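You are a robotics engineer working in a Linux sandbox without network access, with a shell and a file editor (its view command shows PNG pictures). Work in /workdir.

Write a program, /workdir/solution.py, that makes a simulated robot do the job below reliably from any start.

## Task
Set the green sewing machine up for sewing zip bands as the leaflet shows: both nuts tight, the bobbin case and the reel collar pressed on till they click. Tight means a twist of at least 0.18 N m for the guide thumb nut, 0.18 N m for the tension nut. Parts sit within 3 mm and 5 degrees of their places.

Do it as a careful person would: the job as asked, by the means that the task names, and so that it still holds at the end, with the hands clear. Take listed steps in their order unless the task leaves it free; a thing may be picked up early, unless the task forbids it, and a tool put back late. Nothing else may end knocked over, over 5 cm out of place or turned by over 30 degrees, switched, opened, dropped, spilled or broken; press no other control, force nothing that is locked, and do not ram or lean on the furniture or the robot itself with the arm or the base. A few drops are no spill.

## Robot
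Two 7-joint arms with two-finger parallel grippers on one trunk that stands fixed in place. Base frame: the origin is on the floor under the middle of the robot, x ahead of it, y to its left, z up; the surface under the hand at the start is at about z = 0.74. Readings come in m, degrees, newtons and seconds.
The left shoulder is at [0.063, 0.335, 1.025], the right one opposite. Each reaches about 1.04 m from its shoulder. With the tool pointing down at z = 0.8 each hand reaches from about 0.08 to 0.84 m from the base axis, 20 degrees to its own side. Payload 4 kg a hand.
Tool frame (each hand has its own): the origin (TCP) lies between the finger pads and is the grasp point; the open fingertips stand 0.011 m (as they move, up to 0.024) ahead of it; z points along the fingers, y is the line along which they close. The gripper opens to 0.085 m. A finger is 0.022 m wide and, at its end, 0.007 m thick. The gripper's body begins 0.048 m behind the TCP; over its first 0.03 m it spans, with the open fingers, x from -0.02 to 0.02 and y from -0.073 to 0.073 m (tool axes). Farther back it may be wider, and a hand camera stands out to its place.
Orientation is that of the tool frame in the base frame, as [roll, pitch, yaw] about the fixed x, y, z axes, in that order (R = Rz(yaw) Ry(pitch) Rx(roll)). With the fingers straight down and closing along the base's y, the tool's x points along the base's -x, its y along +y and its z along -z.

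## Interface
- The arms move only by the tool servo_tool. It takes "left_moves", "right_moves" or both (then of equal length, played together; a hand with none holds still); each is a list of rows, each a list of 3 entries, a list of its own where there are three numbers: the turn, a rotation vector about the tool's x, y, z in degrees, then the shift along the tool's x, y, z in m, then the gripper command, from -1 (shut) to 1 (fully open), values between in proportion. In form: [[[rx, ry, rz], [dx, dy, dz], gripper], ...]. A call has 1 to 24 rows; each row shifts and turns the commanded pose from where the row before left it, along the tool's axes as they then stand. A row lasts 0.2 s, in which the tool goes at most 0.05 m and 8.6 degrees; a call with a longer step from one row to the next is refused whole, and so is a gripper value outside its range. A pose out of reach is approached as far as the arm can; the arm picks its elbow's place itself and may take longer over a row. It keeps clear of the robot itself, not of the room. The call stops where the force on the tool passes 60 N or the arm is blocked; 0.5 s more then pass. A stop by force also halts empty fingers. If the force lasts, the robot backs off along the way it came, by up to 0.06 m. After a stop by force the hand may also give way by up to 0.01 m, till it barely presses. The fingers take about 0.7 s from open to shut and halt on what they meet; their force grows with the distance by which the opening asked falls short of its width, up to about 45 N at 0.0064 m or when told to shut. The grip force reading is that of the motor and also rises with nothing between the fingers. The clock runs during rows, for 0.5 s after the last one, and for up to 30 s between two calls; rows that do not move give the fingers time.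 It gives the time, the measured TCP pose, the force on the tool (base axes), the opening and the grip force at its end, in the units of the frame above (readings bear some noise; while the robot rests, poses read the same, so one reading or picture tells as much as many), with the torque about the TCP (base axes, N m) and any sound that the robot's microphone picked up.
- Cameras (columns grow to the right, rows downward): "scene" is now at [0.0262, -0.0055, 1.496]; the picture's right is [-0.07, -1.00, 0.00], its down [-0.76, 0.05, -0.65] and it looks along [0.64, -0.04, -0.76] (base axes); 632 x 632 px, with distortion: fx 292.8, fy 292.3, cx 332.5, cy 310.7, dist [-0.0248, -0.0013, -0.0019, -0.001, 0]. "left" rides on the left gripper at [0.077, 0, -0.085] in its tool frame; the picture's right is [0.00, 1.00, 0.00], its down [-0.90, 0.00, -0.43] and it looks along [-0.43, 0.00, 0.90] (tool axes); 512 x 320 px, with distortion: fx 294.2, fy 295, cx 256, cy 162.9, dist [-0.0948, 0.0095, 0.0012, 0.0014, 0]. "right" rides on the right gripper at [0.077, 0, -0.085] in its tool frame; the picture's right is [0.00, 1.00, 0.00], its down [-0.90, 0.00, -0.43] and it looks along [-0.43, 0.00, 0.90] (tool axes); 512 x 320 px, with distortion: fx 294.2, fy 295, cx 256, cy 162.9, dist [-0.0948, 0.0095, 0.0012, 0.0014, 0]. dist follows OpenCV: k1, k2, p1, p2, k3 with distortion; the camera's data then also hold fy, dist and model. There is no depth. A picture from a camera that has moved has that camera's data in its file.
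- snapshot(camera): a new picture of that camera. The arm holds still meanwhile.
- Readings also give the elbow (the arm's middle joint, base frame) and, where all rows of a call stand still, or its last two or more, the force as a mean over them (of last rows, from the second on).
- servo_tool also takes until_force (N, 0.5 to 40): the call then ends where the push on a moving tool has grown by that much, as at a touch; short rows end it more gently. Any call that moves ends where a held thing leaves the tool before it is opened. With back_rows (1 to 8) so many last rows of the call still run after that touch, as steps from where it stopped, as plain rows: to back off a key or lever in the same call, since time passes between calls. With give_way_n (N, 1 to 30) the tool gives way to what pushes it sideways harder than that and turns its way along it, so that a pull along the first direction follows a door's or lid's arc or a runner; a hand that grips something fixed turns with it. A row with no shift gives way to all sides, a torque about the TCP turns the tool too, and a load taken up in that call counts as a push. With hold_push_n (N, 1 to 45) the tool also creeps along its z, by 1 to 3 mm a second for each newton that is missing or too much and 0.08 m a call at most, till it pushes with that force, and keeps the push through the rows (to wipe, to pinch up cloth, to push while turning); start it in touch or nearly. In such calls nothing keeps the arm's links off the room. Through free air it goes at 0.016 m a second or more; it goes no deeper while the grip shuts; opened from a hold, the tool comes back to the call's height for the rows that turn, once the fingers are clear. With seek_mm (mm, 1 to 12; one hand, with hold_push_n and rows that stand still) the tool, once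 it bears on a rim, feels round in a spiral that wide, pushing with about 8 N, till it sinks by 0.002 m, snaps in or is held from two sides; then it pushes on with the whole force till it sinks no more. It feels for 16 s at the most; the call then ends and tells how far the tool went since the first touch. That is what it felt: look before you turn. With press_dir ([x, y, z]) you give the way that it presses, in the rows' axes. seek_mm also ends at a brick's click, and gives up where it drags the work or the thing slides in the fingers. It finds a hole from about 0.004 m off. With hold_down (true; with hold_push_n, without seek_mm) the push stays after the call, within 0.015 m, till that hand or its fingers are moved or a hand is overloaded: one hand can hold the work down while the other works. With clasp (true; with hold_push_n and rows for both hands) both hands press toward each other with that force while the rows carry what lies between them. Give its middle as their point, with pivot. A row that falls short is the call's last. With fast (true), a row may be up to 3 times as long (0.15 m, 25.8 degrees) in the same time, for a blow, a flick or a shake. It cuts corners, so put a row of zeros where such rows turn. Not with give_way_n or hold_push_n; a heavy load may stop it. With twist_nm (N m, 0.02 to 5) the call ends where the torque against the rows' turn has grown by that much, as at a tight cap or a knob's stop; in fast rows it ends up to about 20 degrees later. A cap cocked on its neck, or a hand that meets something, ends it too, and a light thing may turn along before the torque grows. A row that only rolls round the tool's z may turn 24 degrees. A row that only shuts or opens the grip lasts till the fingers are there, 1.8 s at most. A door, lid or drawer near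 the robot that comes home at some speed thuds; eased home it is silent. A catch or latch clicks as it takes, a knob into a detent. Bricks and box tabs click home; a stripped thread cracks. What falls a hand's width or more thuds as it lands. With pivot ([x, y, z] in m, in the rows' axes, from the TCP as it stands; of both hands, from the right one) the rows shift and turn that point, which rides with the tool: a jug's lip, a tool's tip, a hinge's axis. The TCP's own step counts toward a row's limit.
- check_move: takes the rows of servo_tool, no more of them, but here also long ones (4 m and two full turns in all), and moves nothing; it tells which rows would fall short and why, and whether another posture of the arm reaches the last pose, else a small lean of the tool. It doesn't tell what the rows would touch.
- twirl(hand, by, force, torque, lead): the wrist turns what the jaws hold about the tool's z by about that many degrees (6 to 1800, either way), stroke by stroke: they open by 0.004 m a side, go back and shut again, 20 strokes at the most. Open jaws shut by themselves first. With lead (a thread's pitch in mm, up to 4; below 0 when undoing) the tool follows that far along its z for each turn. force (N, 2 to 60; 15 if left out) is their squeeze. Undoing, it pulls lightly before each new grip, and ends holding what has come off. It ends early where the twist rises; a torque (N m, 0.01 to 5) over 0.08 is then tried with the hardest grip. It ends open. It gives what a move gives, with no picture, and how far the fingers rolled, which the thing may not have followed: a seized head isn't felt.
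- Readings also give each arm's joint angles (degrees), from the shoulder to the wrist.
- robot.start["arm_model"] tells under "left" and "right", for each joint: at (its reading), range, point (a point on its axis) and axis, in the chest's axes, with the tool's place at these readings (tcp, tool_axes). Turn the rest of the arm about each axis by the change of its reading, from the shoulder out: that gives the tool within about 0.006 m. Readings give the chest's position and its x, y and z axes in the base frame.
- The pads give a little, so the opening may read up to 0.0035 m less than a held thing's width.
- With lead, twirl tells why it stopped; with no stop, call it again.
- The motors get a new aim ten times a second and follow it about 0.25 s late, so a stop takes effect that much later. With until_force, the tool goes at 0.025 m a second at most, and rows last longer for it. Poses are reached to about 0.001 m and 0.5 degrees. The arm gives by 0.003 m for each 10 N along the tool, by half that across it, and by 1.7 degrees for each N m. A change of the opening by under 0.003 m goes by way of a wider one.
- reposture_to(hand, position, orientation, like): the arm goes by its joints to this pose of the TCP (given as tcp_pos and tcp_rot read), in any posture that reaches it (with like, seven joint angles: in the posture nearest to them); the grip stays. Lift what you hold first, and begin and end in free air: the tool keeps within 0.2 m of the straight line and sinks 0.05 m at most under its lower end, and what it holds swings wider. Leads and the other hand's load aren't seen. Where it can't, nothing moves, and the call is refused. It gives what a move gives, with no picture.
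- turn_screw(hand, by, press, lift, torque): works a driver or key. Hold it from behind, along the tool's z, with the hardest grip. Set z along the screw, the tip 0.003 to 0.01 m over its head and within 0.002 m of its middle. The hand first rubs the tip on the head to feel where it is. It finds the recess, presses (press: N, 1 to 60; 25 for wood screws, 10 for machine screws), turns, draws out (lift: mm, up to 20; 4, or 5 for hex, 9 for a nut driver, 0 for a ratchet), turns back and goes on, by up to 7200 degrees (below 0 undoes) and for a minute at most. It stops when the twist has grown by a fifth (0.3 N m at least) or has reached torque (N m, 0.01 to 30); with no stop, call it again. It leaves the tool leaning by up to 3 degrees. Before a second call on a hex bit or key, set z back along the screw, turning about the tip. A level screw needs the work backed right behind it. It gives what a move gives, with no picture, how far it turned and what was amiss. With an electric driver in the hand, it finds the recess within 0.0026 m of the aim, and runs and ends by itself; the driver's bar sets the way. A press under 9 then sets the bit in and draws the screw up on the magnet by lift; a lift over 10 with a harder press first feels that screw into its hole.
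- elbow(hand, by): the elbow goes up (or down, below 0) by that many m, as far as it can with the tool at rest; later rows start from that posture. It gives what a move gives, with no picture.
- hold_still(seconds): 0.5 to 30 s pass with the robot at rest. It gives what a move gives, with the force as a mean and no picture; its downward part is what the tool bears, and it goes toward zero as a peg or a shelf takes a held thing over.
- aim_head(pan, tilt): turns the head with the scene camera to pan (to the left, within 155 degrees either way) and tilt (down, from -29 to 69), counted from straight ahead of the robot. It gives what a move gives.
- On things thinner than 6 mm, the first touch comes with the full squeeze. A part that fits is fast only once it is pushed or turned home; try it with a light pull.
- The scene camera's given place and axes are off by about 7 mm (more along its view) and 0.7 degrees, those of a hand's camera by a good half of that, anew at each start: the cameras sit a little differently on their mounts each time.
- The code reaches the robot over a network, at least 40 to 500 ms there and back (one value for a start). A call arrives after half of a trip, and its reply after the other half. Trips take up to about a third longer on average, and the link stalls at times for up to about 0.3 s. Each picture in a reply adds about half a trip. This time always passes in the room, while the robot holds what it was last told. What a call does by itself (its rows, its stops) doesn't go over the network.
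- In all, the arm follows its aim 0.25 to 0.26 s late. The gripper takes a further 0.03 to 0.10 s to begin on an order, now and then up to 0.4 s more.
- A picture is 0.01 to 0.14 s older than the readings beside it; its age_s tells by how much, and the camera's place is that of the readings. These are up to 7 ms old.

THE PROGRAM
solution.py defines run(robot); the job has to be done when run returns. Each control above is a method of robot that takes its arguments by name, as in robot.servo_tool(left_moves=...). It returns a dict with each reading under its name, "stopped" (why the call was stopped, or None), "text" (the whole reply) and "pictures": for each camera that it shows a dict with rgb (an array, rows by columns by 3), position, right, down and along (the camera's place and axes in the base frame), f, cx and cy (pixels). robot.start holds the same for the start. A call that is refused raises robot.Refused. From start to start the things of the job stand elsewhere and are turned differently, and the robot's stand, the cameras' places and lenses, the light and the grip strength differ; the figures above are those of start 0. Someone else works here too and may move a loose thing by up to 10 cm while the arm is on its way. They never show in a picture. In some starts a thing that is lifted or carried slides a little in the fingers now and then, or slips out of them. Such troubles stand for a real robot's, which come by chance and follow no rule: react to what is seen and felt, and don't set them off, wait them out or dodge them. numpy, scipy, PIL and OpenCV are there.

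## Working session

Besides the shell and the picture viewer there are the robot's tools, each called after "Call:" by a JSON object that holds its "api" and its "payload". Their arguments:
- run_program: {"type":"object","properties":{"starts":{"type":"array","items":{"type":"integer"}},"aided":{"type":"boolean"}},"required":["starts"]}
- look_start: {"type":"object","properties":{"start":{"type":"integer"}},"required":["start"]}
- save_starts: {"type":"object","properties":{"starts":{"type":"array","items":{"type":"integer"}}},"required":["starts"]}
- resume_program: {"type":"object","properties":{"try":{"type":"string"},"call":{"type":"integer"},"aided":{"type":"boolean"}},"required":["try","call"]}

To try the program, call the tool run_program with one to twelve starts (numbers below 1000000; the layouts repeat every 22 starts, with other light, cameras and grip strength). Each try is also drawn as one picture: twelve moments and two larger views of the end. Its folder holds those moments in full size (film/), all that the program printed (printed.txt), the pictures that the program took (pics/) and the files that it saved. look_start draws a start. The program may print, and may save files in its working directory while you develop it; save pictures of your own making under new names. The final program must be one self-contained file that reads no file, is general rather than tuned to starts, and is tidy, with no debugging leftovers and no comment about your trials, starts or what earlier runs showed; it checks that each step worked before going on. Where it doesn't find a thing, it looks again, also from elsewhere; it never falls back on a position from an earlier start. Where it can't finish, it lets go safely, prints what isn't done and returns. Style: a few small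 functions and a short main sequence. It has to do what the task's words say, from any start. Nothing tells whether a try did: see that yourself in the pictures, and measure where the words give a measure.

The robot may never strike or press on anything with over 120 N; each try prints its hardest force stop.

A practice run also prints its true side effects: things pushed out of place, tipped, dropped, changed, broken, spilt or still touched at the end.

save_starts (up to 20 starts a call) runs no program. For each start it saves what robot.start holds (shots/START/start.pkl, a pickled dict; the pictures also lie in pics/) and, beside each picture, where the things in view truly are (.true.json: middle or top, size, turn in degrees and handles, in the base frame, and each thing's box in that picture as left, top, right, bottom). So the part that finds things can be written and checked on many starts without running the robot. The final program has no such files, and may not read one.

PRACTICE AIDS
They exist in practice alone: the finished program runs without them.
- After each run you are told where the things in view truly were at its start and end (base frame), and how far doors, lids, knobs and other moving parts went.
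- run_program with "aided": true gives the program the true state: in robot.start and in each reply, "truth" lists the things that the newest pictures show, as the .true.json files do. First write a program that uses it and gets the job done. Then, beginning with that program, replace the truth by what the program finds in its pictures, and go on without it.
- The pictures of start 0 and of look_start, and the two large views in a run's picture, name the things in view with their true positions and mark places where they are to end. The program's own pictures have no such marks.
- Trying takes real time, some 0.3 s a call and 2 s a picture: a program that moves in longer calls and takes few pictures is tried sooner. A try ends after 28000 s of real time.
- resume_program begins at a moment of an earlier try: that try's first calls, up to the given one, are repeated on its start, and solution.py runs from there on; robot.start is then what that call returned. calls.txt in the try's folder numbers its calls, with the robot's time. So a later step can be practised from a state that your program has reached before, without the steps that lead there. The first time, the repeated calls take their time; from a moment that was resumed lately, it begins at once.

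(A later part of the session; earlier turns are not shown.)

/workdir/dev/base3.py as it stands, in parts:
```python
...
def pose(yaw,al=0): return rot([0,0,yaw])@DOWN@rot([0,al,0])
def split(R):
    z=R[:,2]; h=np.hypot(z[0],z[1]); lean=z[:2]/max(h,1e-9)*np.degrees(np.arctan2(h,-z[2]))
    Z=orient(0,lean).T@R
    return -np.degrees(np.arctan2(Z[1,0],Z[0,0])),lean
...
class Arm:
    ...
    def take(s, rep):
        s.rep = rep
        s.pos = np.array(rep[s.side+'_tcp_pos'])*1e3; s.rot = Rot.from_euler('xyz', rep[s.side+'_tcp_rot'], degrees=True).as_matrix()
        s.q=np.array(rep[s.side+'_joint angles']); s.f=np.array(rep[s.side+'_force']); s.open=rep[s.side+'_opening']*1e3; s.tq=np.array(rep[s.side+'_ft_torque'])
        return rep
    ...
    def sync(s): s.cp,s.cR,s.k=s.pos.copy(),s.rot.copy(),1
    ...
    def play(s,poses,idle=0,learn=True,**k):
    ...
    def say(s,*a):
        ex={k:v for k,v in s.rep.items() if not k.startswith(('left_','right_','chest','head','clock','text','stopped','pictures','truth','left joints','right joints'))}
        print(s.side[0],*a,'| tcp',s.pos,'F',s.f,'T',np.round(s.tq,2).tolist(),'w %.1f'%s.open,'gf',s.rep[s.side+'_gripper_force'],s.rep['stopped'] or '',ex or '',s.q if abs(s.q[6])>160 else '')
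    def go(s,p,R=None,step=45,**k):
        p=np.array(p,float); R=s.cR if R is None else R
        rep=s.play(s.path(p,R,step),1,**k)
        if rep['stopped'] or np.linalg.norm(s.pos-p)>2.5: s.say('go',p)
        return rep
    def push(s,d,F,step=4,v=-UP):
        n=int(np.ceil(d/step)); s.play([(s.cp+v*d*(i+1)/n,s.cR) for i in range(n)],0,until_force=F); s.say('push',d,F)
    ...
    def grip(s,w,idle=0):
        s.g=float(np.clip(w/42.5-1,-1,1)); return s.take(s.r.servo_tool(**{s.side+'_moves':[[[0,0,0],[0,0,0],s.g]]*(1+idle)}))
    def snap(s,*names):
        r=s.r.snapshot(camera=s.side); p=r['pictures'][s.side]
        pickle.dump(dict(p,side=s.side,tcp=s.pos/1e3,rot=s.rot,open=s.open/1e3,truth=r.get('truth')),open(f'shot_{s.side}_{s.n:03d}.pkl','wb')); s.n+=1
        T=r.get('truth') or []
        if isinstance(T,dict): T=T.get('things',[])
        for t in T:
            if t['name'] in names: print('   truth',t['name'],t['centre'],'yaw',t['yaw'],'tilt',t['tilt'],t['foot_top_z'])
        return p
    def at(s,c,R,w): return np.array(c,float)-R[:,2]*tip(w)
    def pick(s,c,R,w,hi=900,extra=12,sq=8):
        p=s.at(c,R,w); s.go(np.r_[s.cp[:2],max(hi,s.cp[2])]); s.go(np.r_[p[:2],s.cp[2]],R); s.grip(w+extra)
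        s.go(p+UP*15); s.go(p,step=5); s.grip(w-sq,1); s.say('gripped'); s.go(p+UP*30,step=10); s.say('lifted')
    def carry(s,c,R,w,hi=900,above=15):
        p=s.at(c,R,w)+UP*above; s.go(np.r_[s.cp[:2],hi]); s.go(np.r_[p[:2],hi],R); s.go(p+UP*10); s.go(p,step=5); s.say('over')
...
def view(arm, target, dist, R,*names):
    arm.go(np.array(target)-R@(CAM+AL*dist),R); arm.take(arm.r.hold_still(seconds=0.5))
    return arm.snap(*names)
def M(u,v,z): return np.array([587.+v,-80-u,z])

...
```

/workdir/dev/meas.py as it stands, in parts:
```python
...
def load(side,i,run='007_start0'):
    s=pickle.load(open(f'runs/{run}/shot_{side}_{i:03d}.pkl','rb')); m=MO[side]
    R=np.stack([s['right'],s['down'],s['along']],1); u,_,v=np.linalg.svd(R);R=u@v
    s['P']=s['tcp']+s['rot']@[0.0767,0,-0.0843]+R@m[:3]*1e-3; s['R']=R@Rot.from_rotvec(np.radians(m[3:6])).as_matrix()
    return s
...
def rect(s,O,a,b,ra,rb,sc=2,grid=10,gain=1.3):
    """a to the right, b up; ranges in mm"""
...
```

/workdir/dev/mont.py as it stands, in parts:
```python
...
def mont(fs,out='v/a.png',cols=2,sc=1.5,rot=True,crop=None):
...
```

Call:
{"api": "resume_program", "payload": {"try": "020_start0", "call": 395, "aided": true}}

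```text
start 0: the program ran to its end; ended at 823 s after 89 calls; force stops 0; side effects: none; picture: runs/021_start0/film.png
truly, at the start (base frame, m): large bobbin middle [0.466, 0.312, 0.761], turned -93.0 degrees; bay cover plate middle [0.629, 0.423, 0.747], turned -84.0 degrees; zip guide middle [0.826, -0.108, 0.747], turned -148.0 degrees; tension disc middle [0.512, -0.429, 0.759], turned -104.0 degrees; tension disc middle [0.496, -0.495, 0.759], turned -104.0 degrees; tension spring middle [0.524, 0.368, 0.749], turned 91.0 degrees; cone dish middle [0.647, -0.468, 0.761], turned -104.0 degrees; small thread cone middle [0.791, -0.473, 0.791], turned 84.0 degrees; zip reel middle [0.73, 0.063, 0.755], turned -177.0 degrees; bobbin case middle [0.472, 0.14, 0.746], turned -14.0 degrees; guide thumb nut middle [0.527, -0.29, 0.758], turned 103.0 degrees; tension nut middle [0.453, 0.086, 0.748], turned 75.0 degrees; reel collar middle [0.546, 0.22, 0.754], turned -20.0 degrees
truly, at the end (base frame, m): bay cover plate middle [0.592, 0.048, 0.78], turned -90.0 degrees; zip guide middle [0.528, -0.046, 0.783], turned -90.0 degrees; tension disc middle [0.602, -0.086, 0.961], turned -180.0 degrees; tension spring middle [0.524, 0.368, 0.749], turned 91.0 degrees; cone dish middle [0.607, -0.301, 0.761], turned -127.0 degrees; small thread cone middle [0.791, -0.473, 0.791], turned 84.0 degrees; zip reel middle [0.73, 0.063, 0.755], turned -177.0 degrees; guide thumb nut middle [0.527, -0.084, 0.789], turned -16.0 degrees; tension nut middle [0.453, 0.086, 0.748], turned 75.0 degrees; reel collar middle [0.546, 0.22, 0.754], turned -20.0 degrees; parts block middle [0.572, -0.48, 0.748], turned -104.0 degrees; delivery tray middle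 [0.707, -0.89, 0.755], turned -90.0 degrees; scrap tray middle [0.567, 0.57, 0.752], turned -90.0 degrees; parts block middle [0.534, 0.275, 0.748], turned -93.0 degrees
ilt 0 [0.756, 0.763]
   truth tension disc [0.601, -0.085, 0.954] yaw -180.0 tilt 0 [0.951, 0.958]
   truth tension disc [0.496, -0.495, 0.759] yaw -104.0 tilt 0 [0.756, 0.763]
r gripped | tcp [ 496.1 -494.7  777.5] F [ 1.1 -1.   0.3] T [0.01, 0.0, -0.01] w 32.2 gf 43.8   
r lifted | tcp [ 496.3 -495.2  808.6] F [-0.1 -0.1 -0.4] T [0.0, 0.02, 0.02] w 32.2 gf 44.1   
   truth tension disc [0.601, -0.085, 0.954] yaw -180.0 tilt 0 [0.951, 0.958]
   truth tension disc [0.496, -0.495, 0.79] yaw -104.0 tilt 1 [0.787, 0.794]
r over | tcp [ 601.5  -85.3 1020.3] F [ 0.6 -0.6 -0.1] T [0.02, -0.01, -0.05] w 32.2 gf 44.2   
   truth tension disc [0.601, -0.085, 0.954] yaw -180.0 tilt 0 [0.951, 0.958]
   truth tension disc [0.601, -0.085, 1.002] yaw -180.0 tilt 1 [0.999, 1.006]
r push 60 3 | tcp [601.9 -85.3 980.8] F [0.  0.6 0.1] T [0.01, -0.03, -0.02] w 32.2 gf 44.2 stopped in row 12 (right hand): the force on the tool changed by as much as was asked; the commanded pose now lies on the row's line, as far along as the tool got  
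   truth tension disc [0.601, -0.085, 0.955] yaw -180.0 tilt 2 [0.951, 0.959]
   truth tension disc [0.602, -0.086, 0.963] yaw -180.0 tilt 1 [0.959, 0.967]
   truth tension disc [0.601, -0.085, 0.954] yaw -180.0 tilt 0 [0.951, 0.958]
   truth tension disc [0.602, -0.086, 0.961] yaw -180.0 tilt 0 [0.958, 0.965]
   truth cone dish [0.647, -0.468, 0.761] yaw -104.0 tilt 0 [0.756, 0.767]
   truth cone dish [0.647, -0.468, 0.761] yaw -104.0 tilt 0 [0.756, 0.767]
r gripped | tcp [ 646.8 -472.5  778.7] F [0.1 0.5 2. ] T [-0.01, -0.06, -0.01] w 56.0 gf 34.8   
r lifted | tcp [ 647.2 -473.   807. ] F [-0.4 -0.7 -0.7] T [0.03, 0.04, -0.02] w 56.0 gf 34.9   
   truth cone dish [0.647, -0.468, 0.79] yaw -105.0 tilt 0 [0.784, 0.795]
r over | tcp [ 607.2 -306.8  853.7] F [0.  0.4 0.7] T [0.03, -0.02, 0.02] w 56.0 gf 35.5   
   truth cone dish [0.607, -0.302, 0.837] yaw -105.0 tilt 0 [0.831, 0.842]
r push 85 3 | tcp [ 606.2 -306.9  838.5] F [1.  0.1 0.4] T [-0.02, -0.01, -0.02] w 56.0 gf 34.8 stopped in row 5 (right hand): the force on the tool changed by as much as was asked; the commanded pose now lies on the row's line, as far along as the tool got  
   truth cone dish [0.606, -0.302, 0.821] yaw -105.0 tilt 0 [0.816, 0.827]
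   truth cone dish [0.607, -0.301, 0.761] yaw -127.0 tilt 0 [0.756, 0.767]
   truth small thread cone [0.791, -0.473, 0.791] yaw 84.0 tilt 0 [0.74, 0.842]
   truth small thread cone [0.791, -0.473, 0.791] yaw 84.0 tilt 0 [0.74, 0.842]
```

```bash
cd /workdir; cut -c1-170 runs/021_start0/printed.txt | head -30; python -c "
from dev.mont import *
fs=sorted(glob.glob('runs/021_start0/pics/*_right.png'))
print(len(fs))
mont([fs[i] for i in (0,1,2,4,5,9,10,11,14,15,16,17)],'v/a.png',cols=4,sc=1.2,crop=(86,30,426,320))"
```

```text
   truth tension disc [0.512, -0.429, 0.759] yaw -104.0 tilt 0 [0.756, 0.763]
   truth tension disc [0.496, -0.495, 0.759] yaw -104.0 tilt 0 [0.756, 0.763]
   truth tension disc [0.512, -0.429, 0.759] yaw -104.0 tilt 0 [0.756, 0.763]
   truth tension disc [0.496, -0.495, 0.759] yaw -104.0 tilt 0 [0.756, 0.763]
r gripped | tcp [ 512.  -428.7  778.2] F [ 0.8 -0.2 -0.2] T [0.02, -0.03, -0.04] w 32.0 gf 44.2   
r lifted | tcp [ 511.8 -428.6  808.2] F [ 0.2  0.2 -0.7] T [-0.03, 0.01, 0.01] w 32.0 gf 44.2   
   truth tension disc [0.512, -0.429, 0.79] yaw -104.0 tilt 1 [0.786, 0.793]
   truth tension disc [0.496, -0.495, 0.759] yaw -104.0 tilt 0 [0.756, 0.763]
r over | tcp [ 600.9  -84.9 1020.2] F [ 0.7 -0.1  0. ] T [0.03, 0.01, 0.03] w 32.0 gf 44.5   
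   truth tension disc [0.601, -0.085, 1.002] yaw -180.0 tilt 1 [0.998, 1.006]
   truth tension disc [0.496, -0.495, 0.759] yaw -104.0 tilt 0 [0.756, 0.763]
r push 60 3 | tcp [600.9 -84.8 973. ] F [ 0.3 -0.2 -0.1] T [-0.02, -0.01, 0.03] w 32.0 gf 44.4 stopped in row 14 (right hand): the force on the tool changed by as much as
   truth tension disc [0.601, -0.085, 0.955] yaw -180.0 tilt 1 [0.951, 0.958]
   truth tension disc [0.496, -0.495, 0.759] yaw -104.0 tilt 0 [0.756, 0.763]
   truth tension disc [0.601, -0.085, 0.954] yaw -180.0 tilt 0 [0.951, 0.958]
   truth tension disc [0.496, -0.495, 0.759] yaw -104.0 tilt 0 [0.756, 0.763]
r gripped | tcp [ 496.1 -494.7  777.5] F [ 1.1 -1.   0.3] T [0.01, 0.0, -0.01] w 32.2 gf 43.8   
r lifted | tcp [ 496.3 -495.2  808.6] F [-0.1 -0.1 -0.4] T [0.0, 0.02, 0.02] w 32.2 gf 44.1   
   truth tension disc [0.601, -0.085, 0.954] yaw -180.0 tilt 0 [0.951, 0.958]
   truth tension disc [0.496, -0.495, 0.79] yaw -104.0 tilt 1 [0.787, 0.794]
r over | tcp [ 601.5  -85.3 1020.3] F [ 0.6 -0.6 -0.1] T [0.02, -0.01, -0.05] w 32.2 gf 44.2   
   truth tension disc [0.601, -0.085, 0.954] yaw -180.0 tilt 0 [0.951, 0.958]
   truth tension disc [0.601, -0.085, 1.002] yaw -180.0 tilt 1 [0.999, 1.006]
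r push 60 3 | tcp [601.9 -85.3 980.8] F [0.  0.6 0.1] T [0.01, -0.03, -0.02] w 32.2 gf 44.2 stopped in row 12 (right hand): the force on the tool changed by as much as wa
   truth tension disc [0.601, -0.085, 0.955] yaw -180.0 tilt 2 [0.951, 0.959]
   truth tension disc [0.602, -0.086, 0.963] yaw -180.0 tilt 1 [0.959, 0.967]
   truth tension disc [0.601, -0.085, 0.954] yaw -180.0 tilt 0 [0.951, 0.958]
   truth tension disc [0.602, -0.086, 0.961] yaw -180.0 tilt 0 [0.958, 0.965]
   truth cone dish [0.647, -0.468, 0.761] yaw -104.0 tilt 0 [0.756, 0.767]
   truth cone dish [0.647, -0.468, 0.761] yaw -104.0 tilt 0 [0.756, 0.767]
18
```

View /workdir/v/b.png

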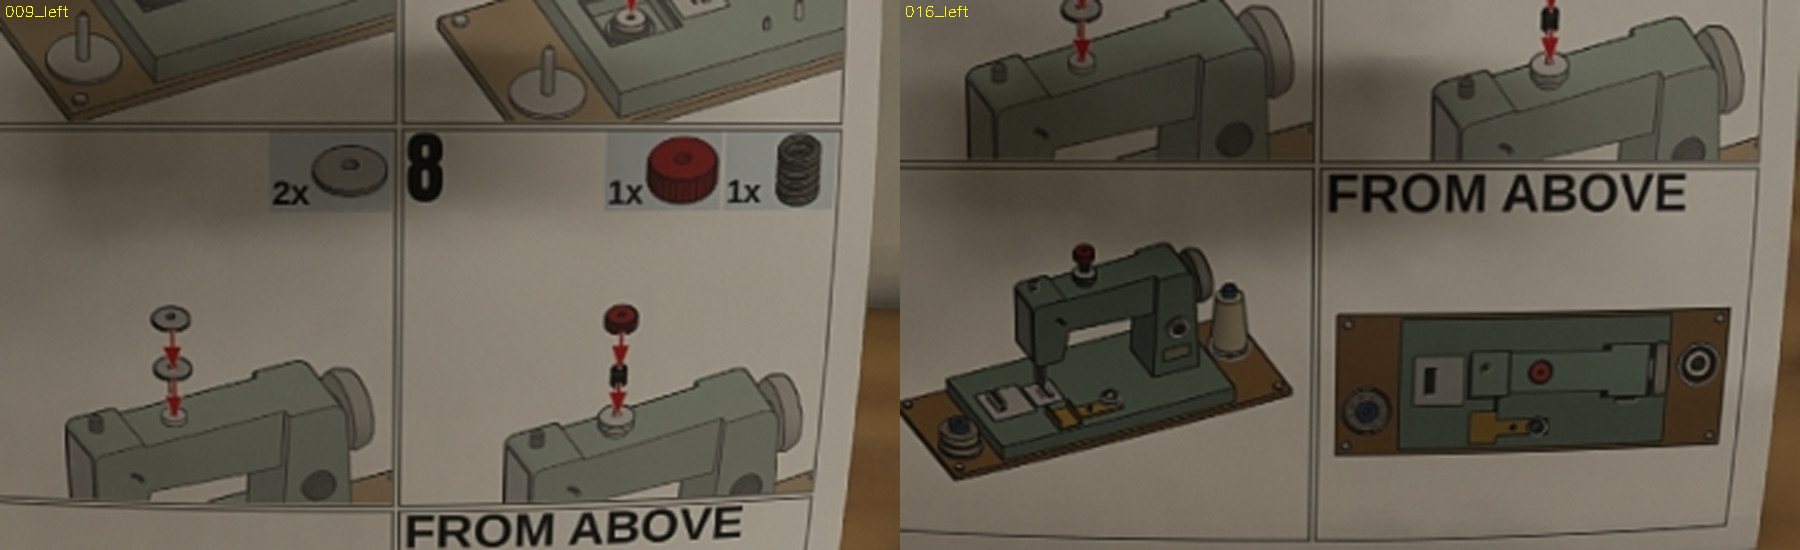

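View /workdir/v/a.png

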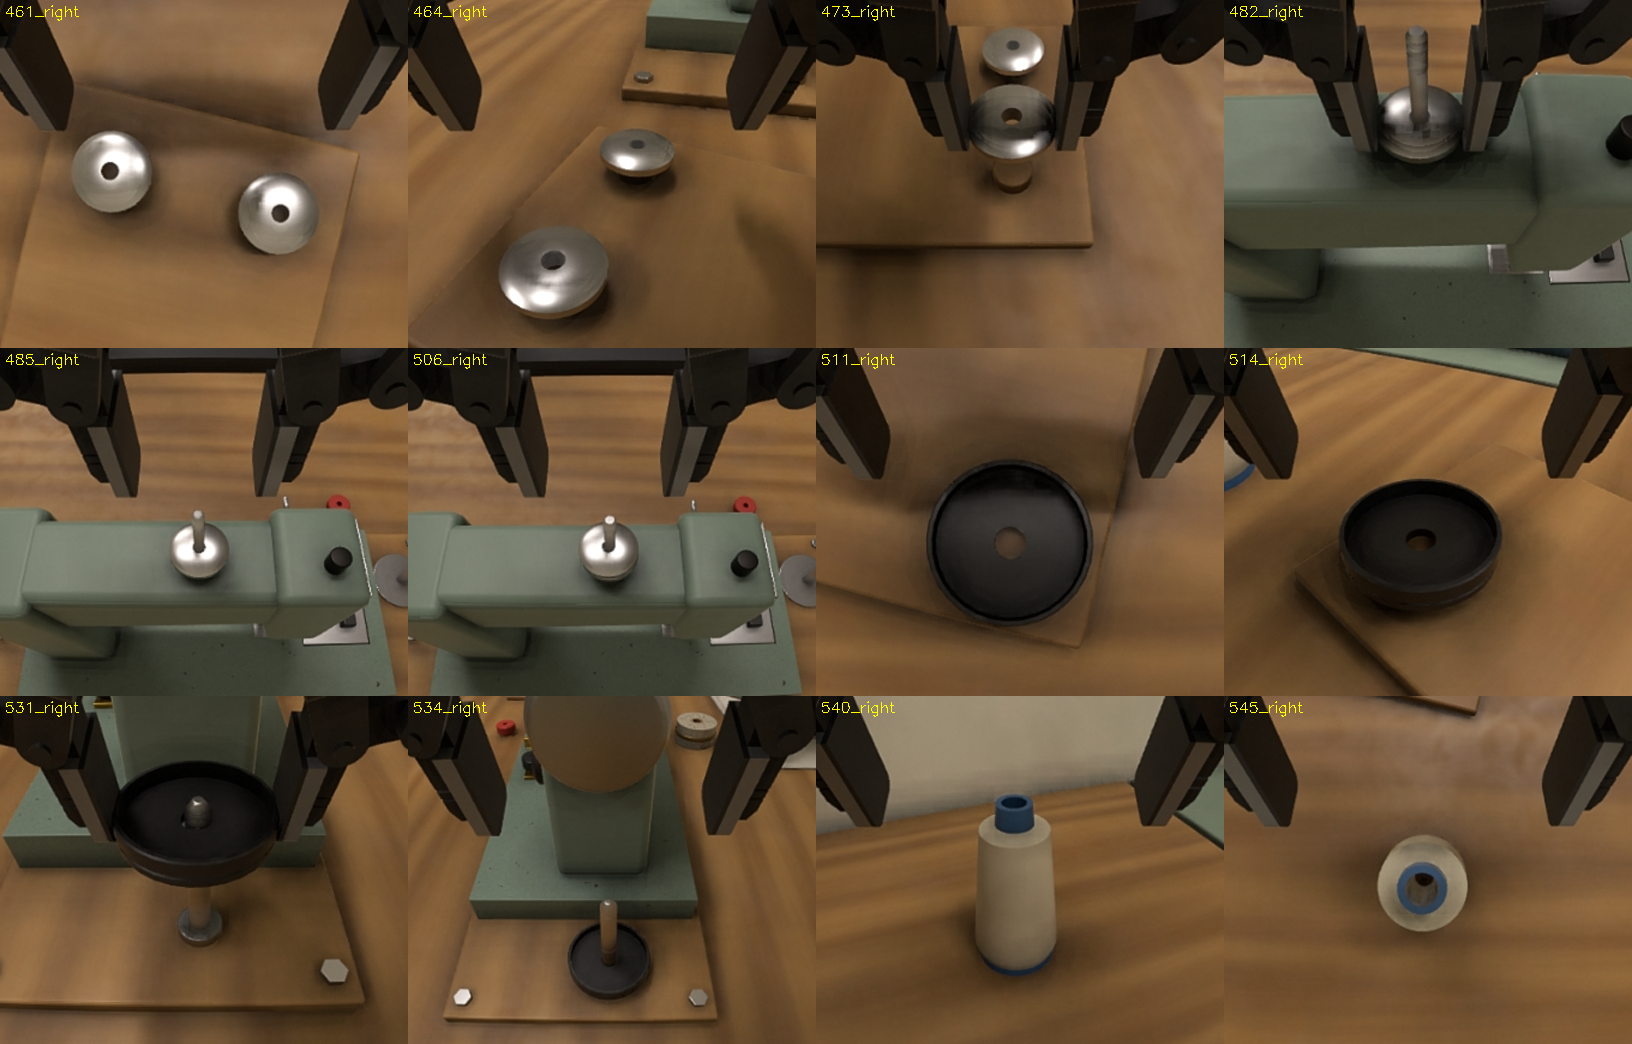

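```bash
cd /workdir
python -c "
from dev.meas import *
ims=[]
for i,O,ra,rb,sc,g in ((16,[.791,-.473,.74],(-35,35),(-10,110),5,1.5),(11,[.647,-.468,.756],(-35,35),(-40,40),7.5,4)):
  s=load('right',i,'021_start0'); d=np.array(O)-s['P']; d[2]=0; d/=np.linalg.norm(d)
  ims.append(rect(s,O,[d[1],-d[0],0],[0,0,1],ra,rb,sc=sc,gain=g))
s=load('right',10,'021_start0'); ims.append(rect(s,[.647,-.468,.767],[1,0,0],[0,1,0],(-35,35),(-40,40),sc=7.5,gain=3))
cv2.imwrite('v/b.png',np.hstack(ims))"
cat dev/base3.py > solution.py; cat >> solution.py <<'EOF'
def run(robot):
    L,A=Arm(robot,'left'),Arm(robot,'right')
    n='small thread cone'
    A.go([740,-473,930],pose(100,-20))
    A.pick([791,-473,832],pose(20+160,20),18,hi=920,extra=20); A.snap(n)
    A.go(A.cp+UP*100); A.go([607,-400,980],pose(270,20))
    A.carry(M(222,20,828+92),pose(270,20),18,hi=980,above=4); A.snap(n)
    A.push(85,3,step=5); A.snap(n); A.push(85,5,step=5); A.snap(n); A.grip(34); A.go(A.cp-A.cR[:,2]*60); A.snap(n)
    A.go([350,-450,1100],pose(-90)); A.grip(85)
    n='tension spring'
    view(L,[524,368,750],110,pose(180,24),n)
    view(L,[524,368,750],110,pose(90,-20),n)
    L.pick([524,368,747],pose(140,15),14,hi=860); L.snap(n)
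    L.go([450,200,1060],pose(140,15))
    L.carry(M(5,15,994+7),pose(140,15),14,hi=1050,above=4); L.snap(n)
    L.push(60,3,step=4); L.snap(n); L.grip(26); L.go(L.cp+UP*60); L.snap(n); L.go([450,200,1060]); L.grip(85)
    n='tension nut'
    view(L,[453,86,750],130,pose(140,-10),n)
    L.pick([453,86,746],pose(140,15),28,hi=860); L.snap(n)
    L.go([450,100,1060],pose(140,15))
    L.carry(M(5,15,994+6),pose(140,15),28,hi=1050,above=4); L.snap(n)
    L.push(60,3,step=2); L.snap(n); L.grip(40); L.go(L.cp+UP*40); L.snap(n); L.go([450,200,1060]); L.go([350,450,1100],pose(90)); L.grip(85)
    A.go([550,-150,1060],pose(250,0)); A.grip(38); A.go(A.at(M(5,15,1020),A.cR,28)); A.go(A.at(M(5,15,990),A.cR,28)); A.go(A.cp); A.snap(n)
    for k in range(3):
        A.take(robot.twirl(hand='right',by=900,lead=1,torque=0.28)); A.say('twirl',split(A.rot)[0]); print(A.rep['text'][-330:]); A.snap(n)
        if A.rep['stopped']: break
EOF
```

```text
(no output)
```

Call:
{"api": "resume_program", "payload": {"try": "021_start0", "call": 483, "aided": true}}

```text
start 0: the program ran to its end; ended at 1009 s after 85 calls; force stops 0; side effects: none; picture: runs/022_start0/film.png
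truly, at the start (base frame, m): large bobbin middle [0.466, 0.312, 0.761], turned -93.0 degrees; bay cover plate middle [0.629, 0.423, 0.747], turned -84.0 degrees; zip guide middle [0.826, -0.108, 0.747], turned -148.0 degrees; tension disc middle [0.512, -0.429, 0.759], turned -104.0 degrees; tension disc middle [0.496, -0.495, 0.759], turned -104.0 degrees; tension spring middle [0.524, 0.368, 0.749], turned 91.0 degrees; cone dish middle [0.647, -0.468, 0.761], turned -104.0 degrees; small thread cone middle [0.791, -0.473, 0.791], turned 84.0 degrees; zip reel middle [0.73, 0.063, 0.755], turned -177.0 degrees; bobbin case middle [0.472, 0.14, 0.746], turned -14.0 degrees; guide thumb nut middle [0.527, -0.29, 0.758], turned 103.0 degrees; tension nut middle [0.453, 0.086, 0.748], turned 75.0 degrees; reel collar middle [0.546, 0.22, 0.754], turned -20.0 degrees
truly, at the end (base frame, m): bay cover plate middle [0.592, 0.048, 0.78], turned -90.0 degrees; zip guide middle [0.528, -0.046, 0.783], turned -90.0 degrees; tension disc middle [0.601, -0.085, 0.954], turned -180.0 degrees; tension disc middle [0.602, -0.086, 0.961], turned -180.0 degrees; tension spring middle [0.522, 0.381, 0.749], turned 95.0 degrees; cone dish middle [0.607, -0.302, 0.761], turned -114.0 degrees; small thread cone middle [0.792, -0.472, 0.791], turned 90.0 degrees; zip reel middle [0.73, 0.063, 0.755], turned -177.0 degrees; guide thumb nut middle [0.527, -0.084, 0.789], turned -16.0 degrees; tension nut middle [0.857, -0.225, 0.748], turned 13.0 degrees; reel collar middle [0.525, 0.245, 0.754], turned -29.0 degrees; parts block middle [0.521, 0.305, 0.748], turned -101.0 degrees; scrap tray middle [0.567, 0.57, 0.752], turned -90.0 degrees; leaflet middle [0.885, 0.202, 0.873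], turned -86.0 degrees
0.07] w 85.6 gf 0.1   
   truth tension spring [0.524, 0.368, 0.749] yaw 91.0 tilt 0 [0.74, 0.758]
   truth tension spring [0.525, 0.382, 0.749] yaw 94.0 tilt 0 [0.74, 0.758]
l go [519.2 372.  770.3] | tcp [526.4 376.  780.4] F [ 5.8  3.3 14.2] T [0.26, -0.26, -0.05] w 26.7 gf 4.2   
l gripped | tcp [523.8 376.2 782.5] F [ 0.7  4.9 21.1] T [0.25, -0.09, 0.0] w 6.4 gf 3.1   
l lifted | tcp [518.5 371.1 801. ] F [ 0.5 -0.3 -0.4] T [0.02, 0.02, 0.0] w 5.5 gf 0.0   
   truth tension spring [0.522, 0.381, 0.749] yaw 95.0 tilt 0 [0.74, 0.758]
l over | tcp [ 596.5  -80.4 1028.6] F [0.  0.2 0.4] T [0.02, 0.02, 0.01] w 5.5 gf 0.0   
l push 60 3 | tcp [ 596.3  -80.1 1008. ] F [ 0.   0.2 -0.9] T [-0.02, -0.03, 0.03] w 5.5 gf 0.5 stopped in row 7 (left hand): the force on the tool changed by as much as was asked; the commanded pose now lies on the row's line, as far along as the tool got  
   truth tension nut [0.453, 0.086, 0.748] yaw 75.0 tilt 0 [0.74, 0.756]
l gripped | tcp [448.8  91.  769.2] F [ 0.2  0.6 -0.5] T [-0.01, -0.02, 0.02] w 28.0 gf 44.4   
l lifted | tcp [448.8  90.7 798.7] F [ 0.1  0.8 -0.1] T [0.01, -0.04, 0.02] w 28.0 gf 43.8   
   truth tension nut [0.454, 0.086, 0.778] yaw 75.0 tilt 0 [0.77, 0.786]
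l over | tcp [ 597.6  -81.7 1026.5] F [-0.7 -0.2 -0.7] T [0.03, -0.01, 0.03] w 27.5 gf 44.0   
   truth tension nut [0.603, -0.086, 1.006] yaw 75.0 tilt 1 [0.997, 1.014]
l push 60 3 | tcp [ 597.8  -81.6 1023.7] F [-0.2 -0.2  0.8] T [-0.01, 0.02, -0.01] w 27.5 gf 44.2 stopped in row 5 (left hand): the force on the tool changed by as much as was asked; the commanded pose now lies on the row's line, as far along as the tool got  
   truth tension nut [0.603, -0.086, 1.002] yaw 75.0 tilt 1 [0.994, 1.011]
   truth tension nut [0.857, -0.225, 0.748] yaw 13.0 tilt 180 [0.74, 0.756]
   truth tension nut [0.857, -0.225, 0.748] yaw 13.0 tilt 180 [0.74, 0.756]
r twirl -169.301745347417 | tcp [ 602.2  -85.  1013.4] F [-0.8 -0.5  0.9] T [0.0, 0.01, -0.04] w 11.9 gf 0.0 it turns too hard, or the strokes slip, at about 0.23 N m {'fingers rolled': 220.0, 'strokes': 5} 
joint angles: [22.2, 42.4, -4.1, 50.2, 2.2, 87.8, -14.7]
right_elbow: [0.3246, -0.2271, 1.339]
chest position: [-0.0001, -0.0001, 1.0249]
chest axes: [[1.0, 0.0, 0.0], [0.0, 1.0, 0.0], [0.0, 0.0, 1.0]]
head pan, tilt: [-3.8, 49.8]
fingers rolled: 220.0
strokes: 5
stopped: it turns too hard, or the strokes slip, at about 0.23 N m
   truth tension nut [0.857, -0.225, 0.748] yaw 13.0 tilt 180 [0.74, 0.756]
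```

```bash
cd /workdir; cut -c1-170 runs/022_start0/printed.txt | head -38; python -c "
from dev.mont import *
fs=sorted(glob.glob('runs/022_start0/pics/*.png'))
print(len(fs))
mont([fs[i] for i in (0,1,4,5,6,7,9,11,12,14,16,-1)],'v/a.png',cols=4,sc=1.2,crop=(86,30,426,320))"
```

```text
r go [ 740. -473.  930.] | tcp [ 739.3 -472.5  919.5] F [-1.  -0.1  0.4] T [-0.03, 0.02, 0.0] w 85.3 gf 0.0  {'right hand out of reach, approached as far as the arm can':
r gripped | tcp [ 785.4 -473.2  861.3] F [-1.4 -0.2  5.3] T [-0.03, -0.04, 0.01] w 18.6 gf 39.6   
r go [ 782.7 -473.   884.7] | tcp [ 782.2 -473.7  876.1] F [-0.3  0.4 -1. ] T [0.03, 0.02, 0.01] w 9.2 gf 0.1 stopped in row 5 (right hand): the held thing left the tool;
r lifted | tcp [ 782.2 -473.7  876.1] F [-0.3  0.4 -1. ] T [0.03, 0.02, 0.01] w 9.2 gf 0.1 stopped in row 5 (right hand): the held thing left the tool; the commanded pose
   truth small thread cone [0.792, -0.472, 0.791] yaw 90.0 tilt 0 [0.74, 0.842]
r over | tcp [ 607.1 -310.6  947.2] F [-0.3 -0.8 -0.9] T [-0.02, 0.0, 0.01] w 9.2 gf 0.0   
   truth small thread cone [0.792, -0.472, 0.791] yaw 90.0 tilt 0 [0.74, 0.842]
r push 85 3 | tcp [ 606.6 -310.8  862.3] F [-0.2  0.6  0.3] T [0.01, -0.07, 0.03] w 9.2 gf 0.1   
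   truth small thread cone [0.792, -0.472, 0.791] yaw 90.0 tilt 0 [0.74, 0.842]
r push 85 5 | tcp [ 607.5 -310.   846.9] F [0.2 0.1 0.7] T [-0.01, -0.06, -0.01] w 9.2 gf 0.0 stopped in row 5 (right hand): the force on the tool changed by as much as w
   truth small thread cone [0.792, -0.472, 0.791] yaw 90.0 tilt 0 [0.74, 0.842]
   truth small thread cone [0.792, -0.472, 0.791] yaw 90.0 tilt 0 [0.74, 0.842]
l go [491.2 368.  751.9] | tcp [491.9 366.4 758.5] F [-0.6 -1.  11.8] T [-0.47, 0.12, -0.07] w 85.6 gf 0.1   
   truth tension spring [0.524, 0.368, 0.749] yaw 91.0 tilt 0 [0.74, 0.758]
   truth tension spring [0.525, 0.382, 0.749] yaw 94.0 tilt 0 [0.74, 0.758]
l go [519.2 372.  770.3] | tcp [526.4 376.  780.4] F [ 5.8  3.3 14.2] T [0.26, -0.26, -0.05] w 26.7 gf 4.2   
l gripped | tcp [523.8 376.2 782.5] F [ 0.7  4.9 21.1] T [0.25, -0.09, 0.0] w 6.4 gf 3.1   
l lifted | tcp [518.5 371.1 801. ] F [ 0.5 -0.3 -0.4] T [0.02, 0.02, 0.0] w 5.5 gf 0.0   
   truth tension spring [0.522, 0.381, 0.749] yaw 95.0 tilt 0 [0.74, 0.758]
l over | tcp [ 596.5  -80.4 1028.6] F [0.  0.2 0.4] T [0.02, 0.02, 0.01] w 5.5 gf 0.0   
l push 60 3 | tcp [ 596.3  -80.1 1008. ] F [ 0.   0.2 -0.9] T [-0.02, -0.03, 0.03] w 5.5 gf 0.5 stopped in row 7 (left hand): the force on the tool changed by as much as 
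   truth tension nut [0.453, 0.086, 0.748] yaw 75.0 tilt 0 [0.74, 0.756]
l gripped | tcp [448.8  91.  769.2] F [ 0.2  0.6 -0.5] T [-0.01, -0.02, 0.02] w 28.0 gf 44.4   
l lifted | tcp [448.8  90.7 798.7] F [ 0.1  0.8 -0.1] T [0.01, -0.04, 0.02] w 28.0 gf 43.8   
   truth tension nut [0.454, 0.086, 0.778] yaw 75.0 tilt 0 [0.77, 0.786]
l over | tcp [ 597.6  -81.7 1026.5] F [-0.7 -0.2 -0.7] T [0.03, -0.01, 0.03] w 27.5 gf 44.0   
   truth tension nut [0.603, -0.086, 1.006] yaw 75.0 tilt 1 [0.997, 1.014]
l push 60 3 | tcp [ 597.8  -81.6 1023.7] F [-0.2 -0.2  0.8] T [-0.01, 0.02, -0.01] w 27.5 gf 44.2 stopped in row 5 (left hand): the force on the tool changed by as much a
   truth tension nut [0.603, -0.086, 1.002] yaw 75.0 tilt 1 [0.994, 1.011]
   truth tension nut [0.857, -0.225, 0.748] yaw 13.0 tilt 180 [0.74, 0.756]
   truth tension nut [0.857, -0.225, 0.748] yaw 13.0 tilt 180 [0.74, 0.756]
r twirl -169.301745347417 | tcp [ 602.2  -85.  1013.4] F [-0.8 -0.5  0.9] T [0.0, 0.01, -0.04] w 11.9 gf 0.0 it turns too hard, or the strokes slip, at about 0.23 N m {'f
joint angles: [22.2, 42.4, -4.1, 50.2, 2.2, 87.8, -14.7]
right_elbow: [0.3246, -0.2271, 1.339]
chest position: [-0.0001, -0.0001, 1.0249]
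chest axes: [[1.0, 0.0, 0.0], [0.0, 1.0, 0.0], [0.0, 0.0, 1.0]]
head pan, tilt: [-3.8, 49.8]
fingers rolled: 220.0
18
```

View /workdir/v/b.png

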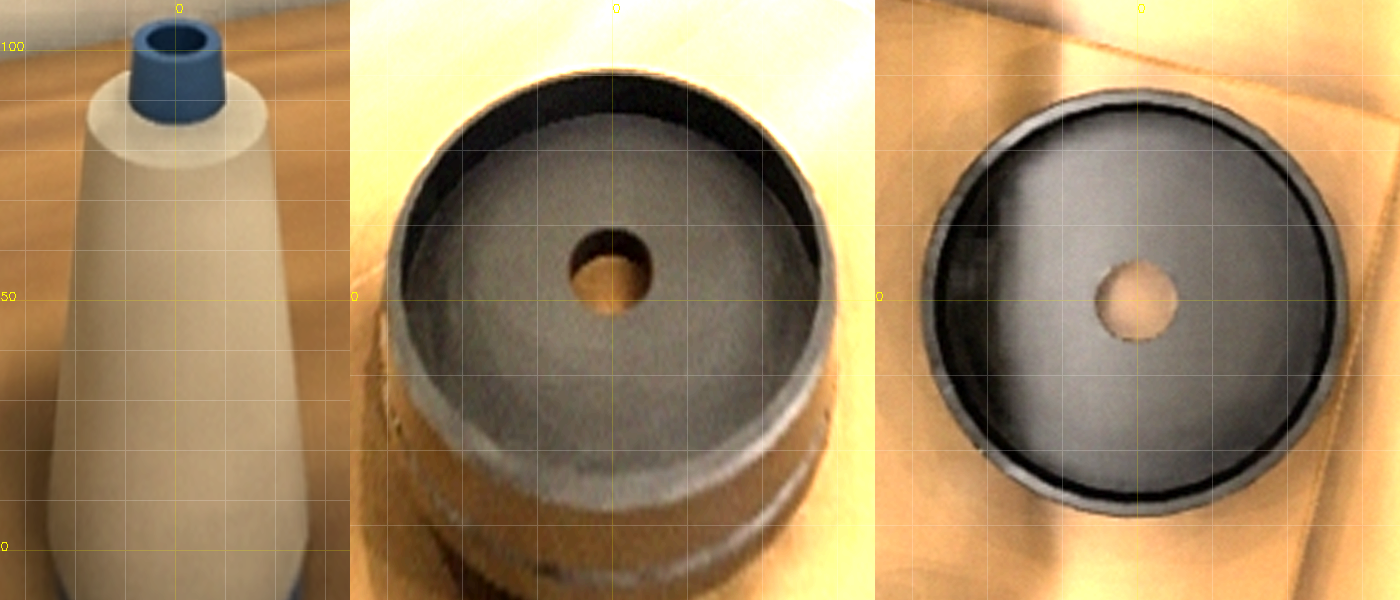

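View /workdir/v/a.png

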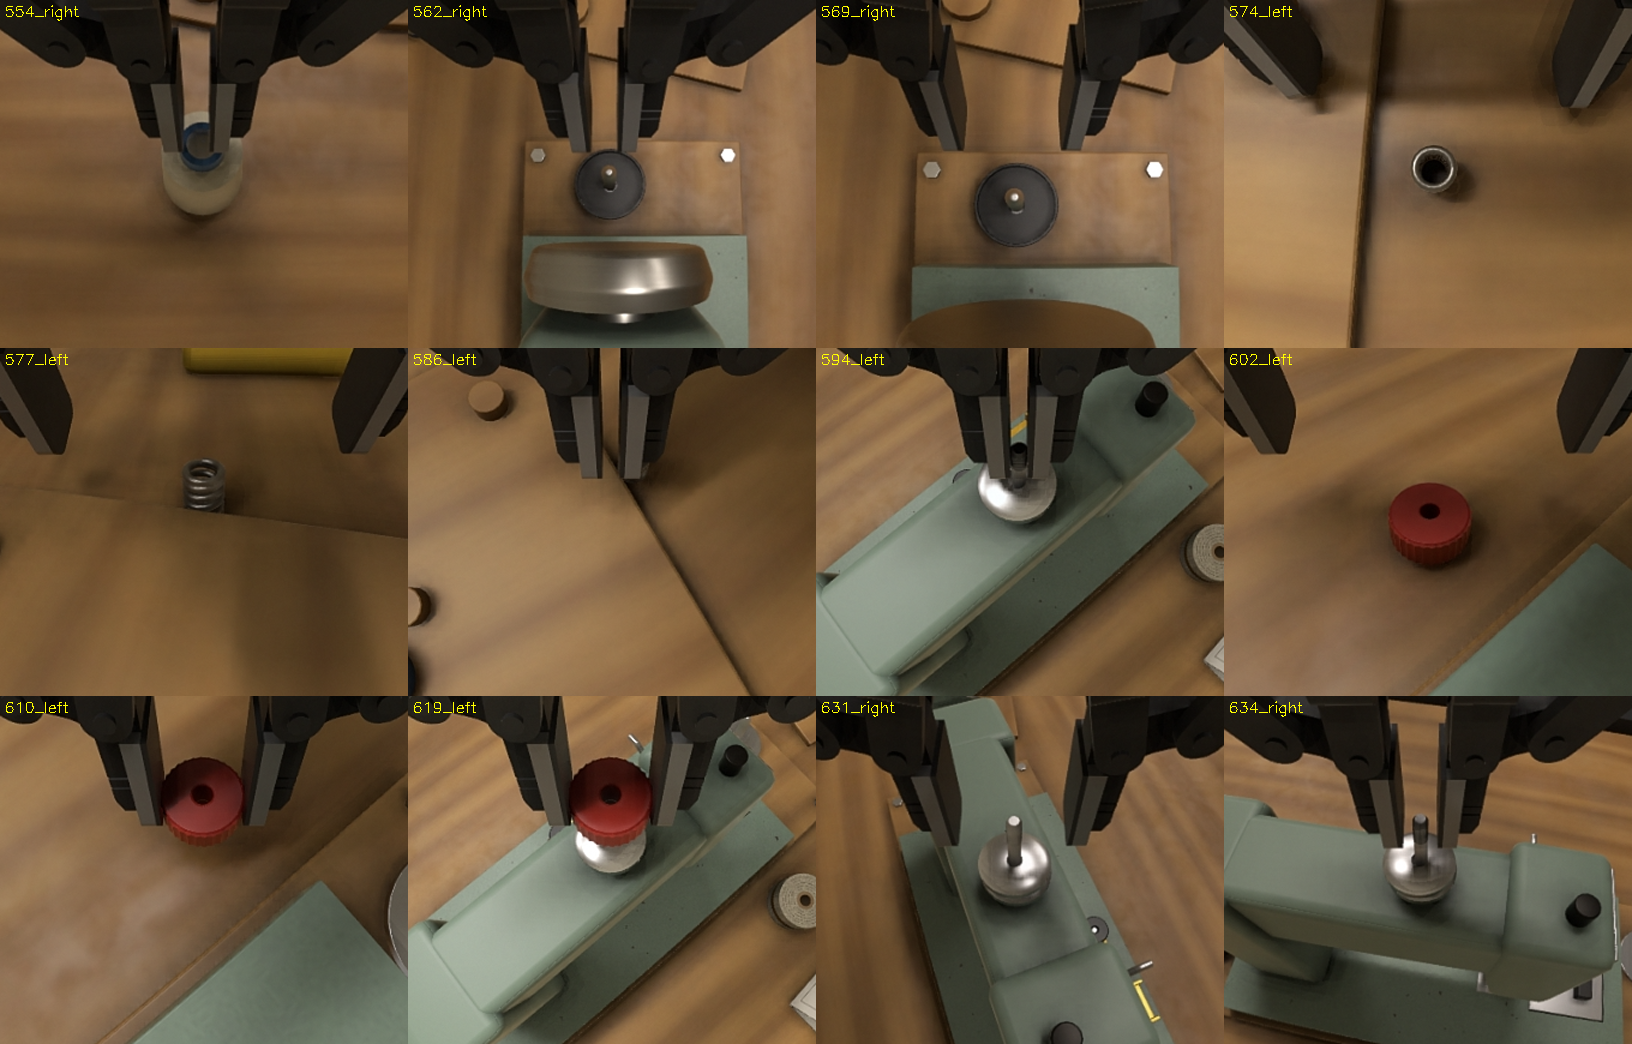

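```bash
cd /workdir
cat >> dev/base3.py <<'EOF'
def seek(A,F,mm,n=3):
    A.play([(A.cp,A.cR)]*n,0,hold_push_n=F,seek_mm=mm,press_dir=(A.cR.T@-UP).tolist()); A.say('seek',A.rep['clock']); print('    ',[l for l in A.rep['text'].split('\n') if not l.startswith(('left','right','chest','head','clock','truth'))][:3])
def relax(A):
    for i in range(4):
        A.play([(A.cp,A.cR)]*3,0,learn=False); f=np.array(A.rep[A.side+'_mean force']); A.say('relax',f)
        if np.linalg.norm(f)<2: break
        A.play([(A.cp+f/[6,6,2.5],A.cR)],0,learn=False)
    A.sync()
EOF
cat dev/base3.py > solution.py; cat >> solution.py <<'EOF'
def run(robot):
    L,A=Arm(robot,'left'),Arm(robot,'right')
    n='small thread cone'
    A.go([740,-473,900],pose(180,20))
    A.pick([791,-473,740+68],pose(180,20),39,hi=900,extra=20,sq=10); A.snap(n)
    A.go(A.cp+[-40,0,80]); A.go([607,-400,960],pose(270,20))
    A.carry(M(222+2,20+1,828+68),pose(270,20),39,hi=960,above=4); A.snap(n)
    A.push(85,3,step=5); A.snap(n); seek(A,10,4); relax(A); A.snap(n); A.grip(60); A.go(A.cp-A.cR[:,2]*70); A.snap(n)
    A.go([350,-450,1100],pose(-90)); A.grip(85)
    n='tension spring'
    L.pick([524,368,746],pose(170,15),14,hi=860); L.snap(n)
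    L.go([450,200,1060],pose(140,15))
    L.carry(M(5.4,14.6+2,994+6),pose(140,15),14,hi=1050,above=4); L.snap(n)
    L.push(60,3,step=4); L.snap(n); seek(L,8,4); relax(L); L.snap(n)
    if L.pos[2]>1010: return
    L.grip(26); L.go(L.cp+UP*60); L.snap(n); L.go([450,200,1060]); L.grip(85)
    n='tension nut'
    L.pick([453,86,746],pose(140,15),28,hi=860); L.snap(n)
    L.go([450,100,1060],pose(140,15))
    L.carry(M(5.4+2,14.6,994+6),pose(140,15),28,hi=1050,above=4); L.snap(n)
    L.push(60,3,step=2); L.snap(n); seek(L,8,4); relax(L); L.snap(n)
    if L.pos[2]>1019: return
    L.grip(40); L.go(L.cp+UP*40); L.snap(n); L.go([450,200,1060]); L.go([350,450,1100],pose(90)); L.grip(85)
EOF
```

```text
(no output)
```

Call:
{"api": "resume_program", "payload": {"try": "021_start0", "call": 483, "aided": true}}

```text
start 0: the program ran to its end; ended at 972 s after 75 calls; force stops 0; side effects: none; picture: runs/023_start0/film.png
truly, at the start (base frame, m): large bobbin middle [0.466, 0.312, 0.761], turned -93.0 degrees; bay cover plate middle [0.629, 0.423, 0.747], turned -84.0 degrees; zip guide middle [0.826, -0.108, 0.747], turned -148.0 degrees; tension disc middle [0.512, -0.429, 0.759], turned -104.0 degrees; tension disc middle [0.496, -0.495, 0.759], turned -104.0 degrees; tension spring middle [0.524, 0.368, 0.749], turned 91.0 degrees; cone dish middle [0.647, -0.468, 0.761], turned -104.0 degrees; small thread cone middle [0.791, -0.473, 0.791], turned 84.0 degrees; zip reel middle [0.73, 0.063, 0.755], turned -177.0 degrees; bobbin case middle [0.472, 0.14, 0.746], turned -14.0 degrees; guide thumb nut middle [0.527, -0.29, 0.758], turned 103.0 degrees; tension nut middle [0.453, 0.086, 0.748], turned 75.0 degrees; reel collar middle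 [0.546, 0.22, 0.754], turned -20.0 degrees
truly, at the end (base frame, m): bay cover plate middle [0.592, 0.048, 0.78], turned -90.0 degrees; zip guide middle [0.528, -0.046, 0.783], turned -90.0 degrees; tension disc middle [0.601, -0.085, 0.954], turned -180.0 degrees; tension disc middle [0.602, -0.086, 0.961], turned -179.0 degrees; tension spring middle [0.601, -0.085, 0.974], turned 62.0 degrees; cone dish middle [0.606, -0.302, 0.761], turned -115.0 degrees; small thread cone middle [0.607, -0.302, 0.811], turned 173.0 degrees; zip reel middle [0.73, 0.063, 0.755], turned -177.0 degrees; guide thumb nut middle [0.527, -0.084, 0.789], turned -16.0 degrees; tension nut middle [0.602, -0.085, 0.997], turned 74.0 degrees; reel collar middle [0.546, 0.22, 0.754], turned -20.0 degrees; parts block middle [0.572, -0.48, 0.748], turned -104.0 degrees; scrap tray middle [0.567, 0.57, 0.752], turned -90.0 degrees; parts block middle [0.534, 0.275, 0.748], turned -93.0 degrees
e force on the tool changed by as much as was asked; the commanded pose now lies on the row's line, as far along as the tool got  
   truth tension spring [0.604, -0.085, 0.986] yaw 61.0 tilt 0 [0.977, 0.995]
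l seek 914.7 | tcp [596.3 -80.8 993.3] F [0.3 0.2 1.7] T [-0.02, 0.02, 0.01] w 13.2 gf 44.6 stopped in row 3 (left hand): it sank and bears again, or is held from two sides; the commanded pose is now the measured one {'the left tool went since the first touch': [-0.0026, -0.0002, -0.0008]} 
     ['the left tool went since the first touch: [-0.0026, -0.0002, -0.0008]', 'stopped in row 3 (left hand): it sank and bears again, or is held from two sides; the commanded pose is now the measured one']
l relax [0.4 0.  0.3] | tcp [596.  -81.  993.3] F [ 0.9  0.5 -0.6] T [0.01, 0.02, 0.02] w 13.2 gf 45.1   
   truth tension spring [0.601, -0.085, 0.974] yaw 62.0 tilt 0 [0.965, 0.983]
   truth tension spring [0.601, -0.085, 0.974] yaw 62.0 tilt 0 [0.965, 0.983]
l gripped | tcp [446.9  89.8 769.5] F [ 0.1 -0.6  0.4] T [0.0, 0.05, 0.01] w 27.2 gf 44.1   
l lifted | tcp [448.3  90.5 798.9] F [ 0.1  0.4 -0.5] T [0.0, 0.01, 0.01] w 27.2 gf 44.2   
   truth tension nut [0.454, 0.086, 0.777] yaw 75.0 tilt 0 [0.769, 0.785]
l over | tcp [ 597.2  -84.  1025.9] F [ 0.  -0.2  0.9] T [-0.03, 0.0, -0.03] w 27.2 gf 44.2   
   truth tension nut [0.603, -0.089, 1.004] yaw 75.0 tilt 0 [0.996, 1.012]
l push 60 3 | tcp [ 596.9  -84.1 1024.1] F [-0.1 -0.8  0.6] T [-0.01, 0.02, 0.0] w 27.2 gf 44.2 stopped in row 4 (left hand): the force on the tool changed by as much as was asked; the commanded pose now lies on the row's line, as far along as the tool got  
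   truth tension nut [0.603, -0.089, 1.002] yaw 75.0 tilt 0 [0.994, 1.011]
l seek 959.4 | tcp [ 596.2  -79.9 1018.1] F [-0.9 -0.8 -0.4] T [-0.01, -0.02, 0.03] w 27.2 gf 44.6 stopped in row 3 (left hand): it sank and bears again, or is held from two sides; the commanded pose is now the measured one {'the left tool went since the first touch': [-0.0006, 0.0043, -0.0057]} 
     ['the left tool went since the first touch: [-0.0006, 0.0043, -0.0057]', 'stopped in row 3 (left hand): it sank and bears again, or is held from two sides; the commanded pose is now the measured one']
l relax [ 0.  -0.5  0.5] | tcp [ 596.2  -79.9 1018.1] F [-0.9 -0.5 -0.4] T [0.0, -0.01, -0.04] w 27.2 gf 44.1   
   truth tension nut [0.602, -0.085, 0.997] yaw 74.0 tilt 0 [0.989, 1.005]
   truth tension nut [0.602, -0.085, 0.997] yaw 74.0 tilt 0 [0.989, 1.005]
```

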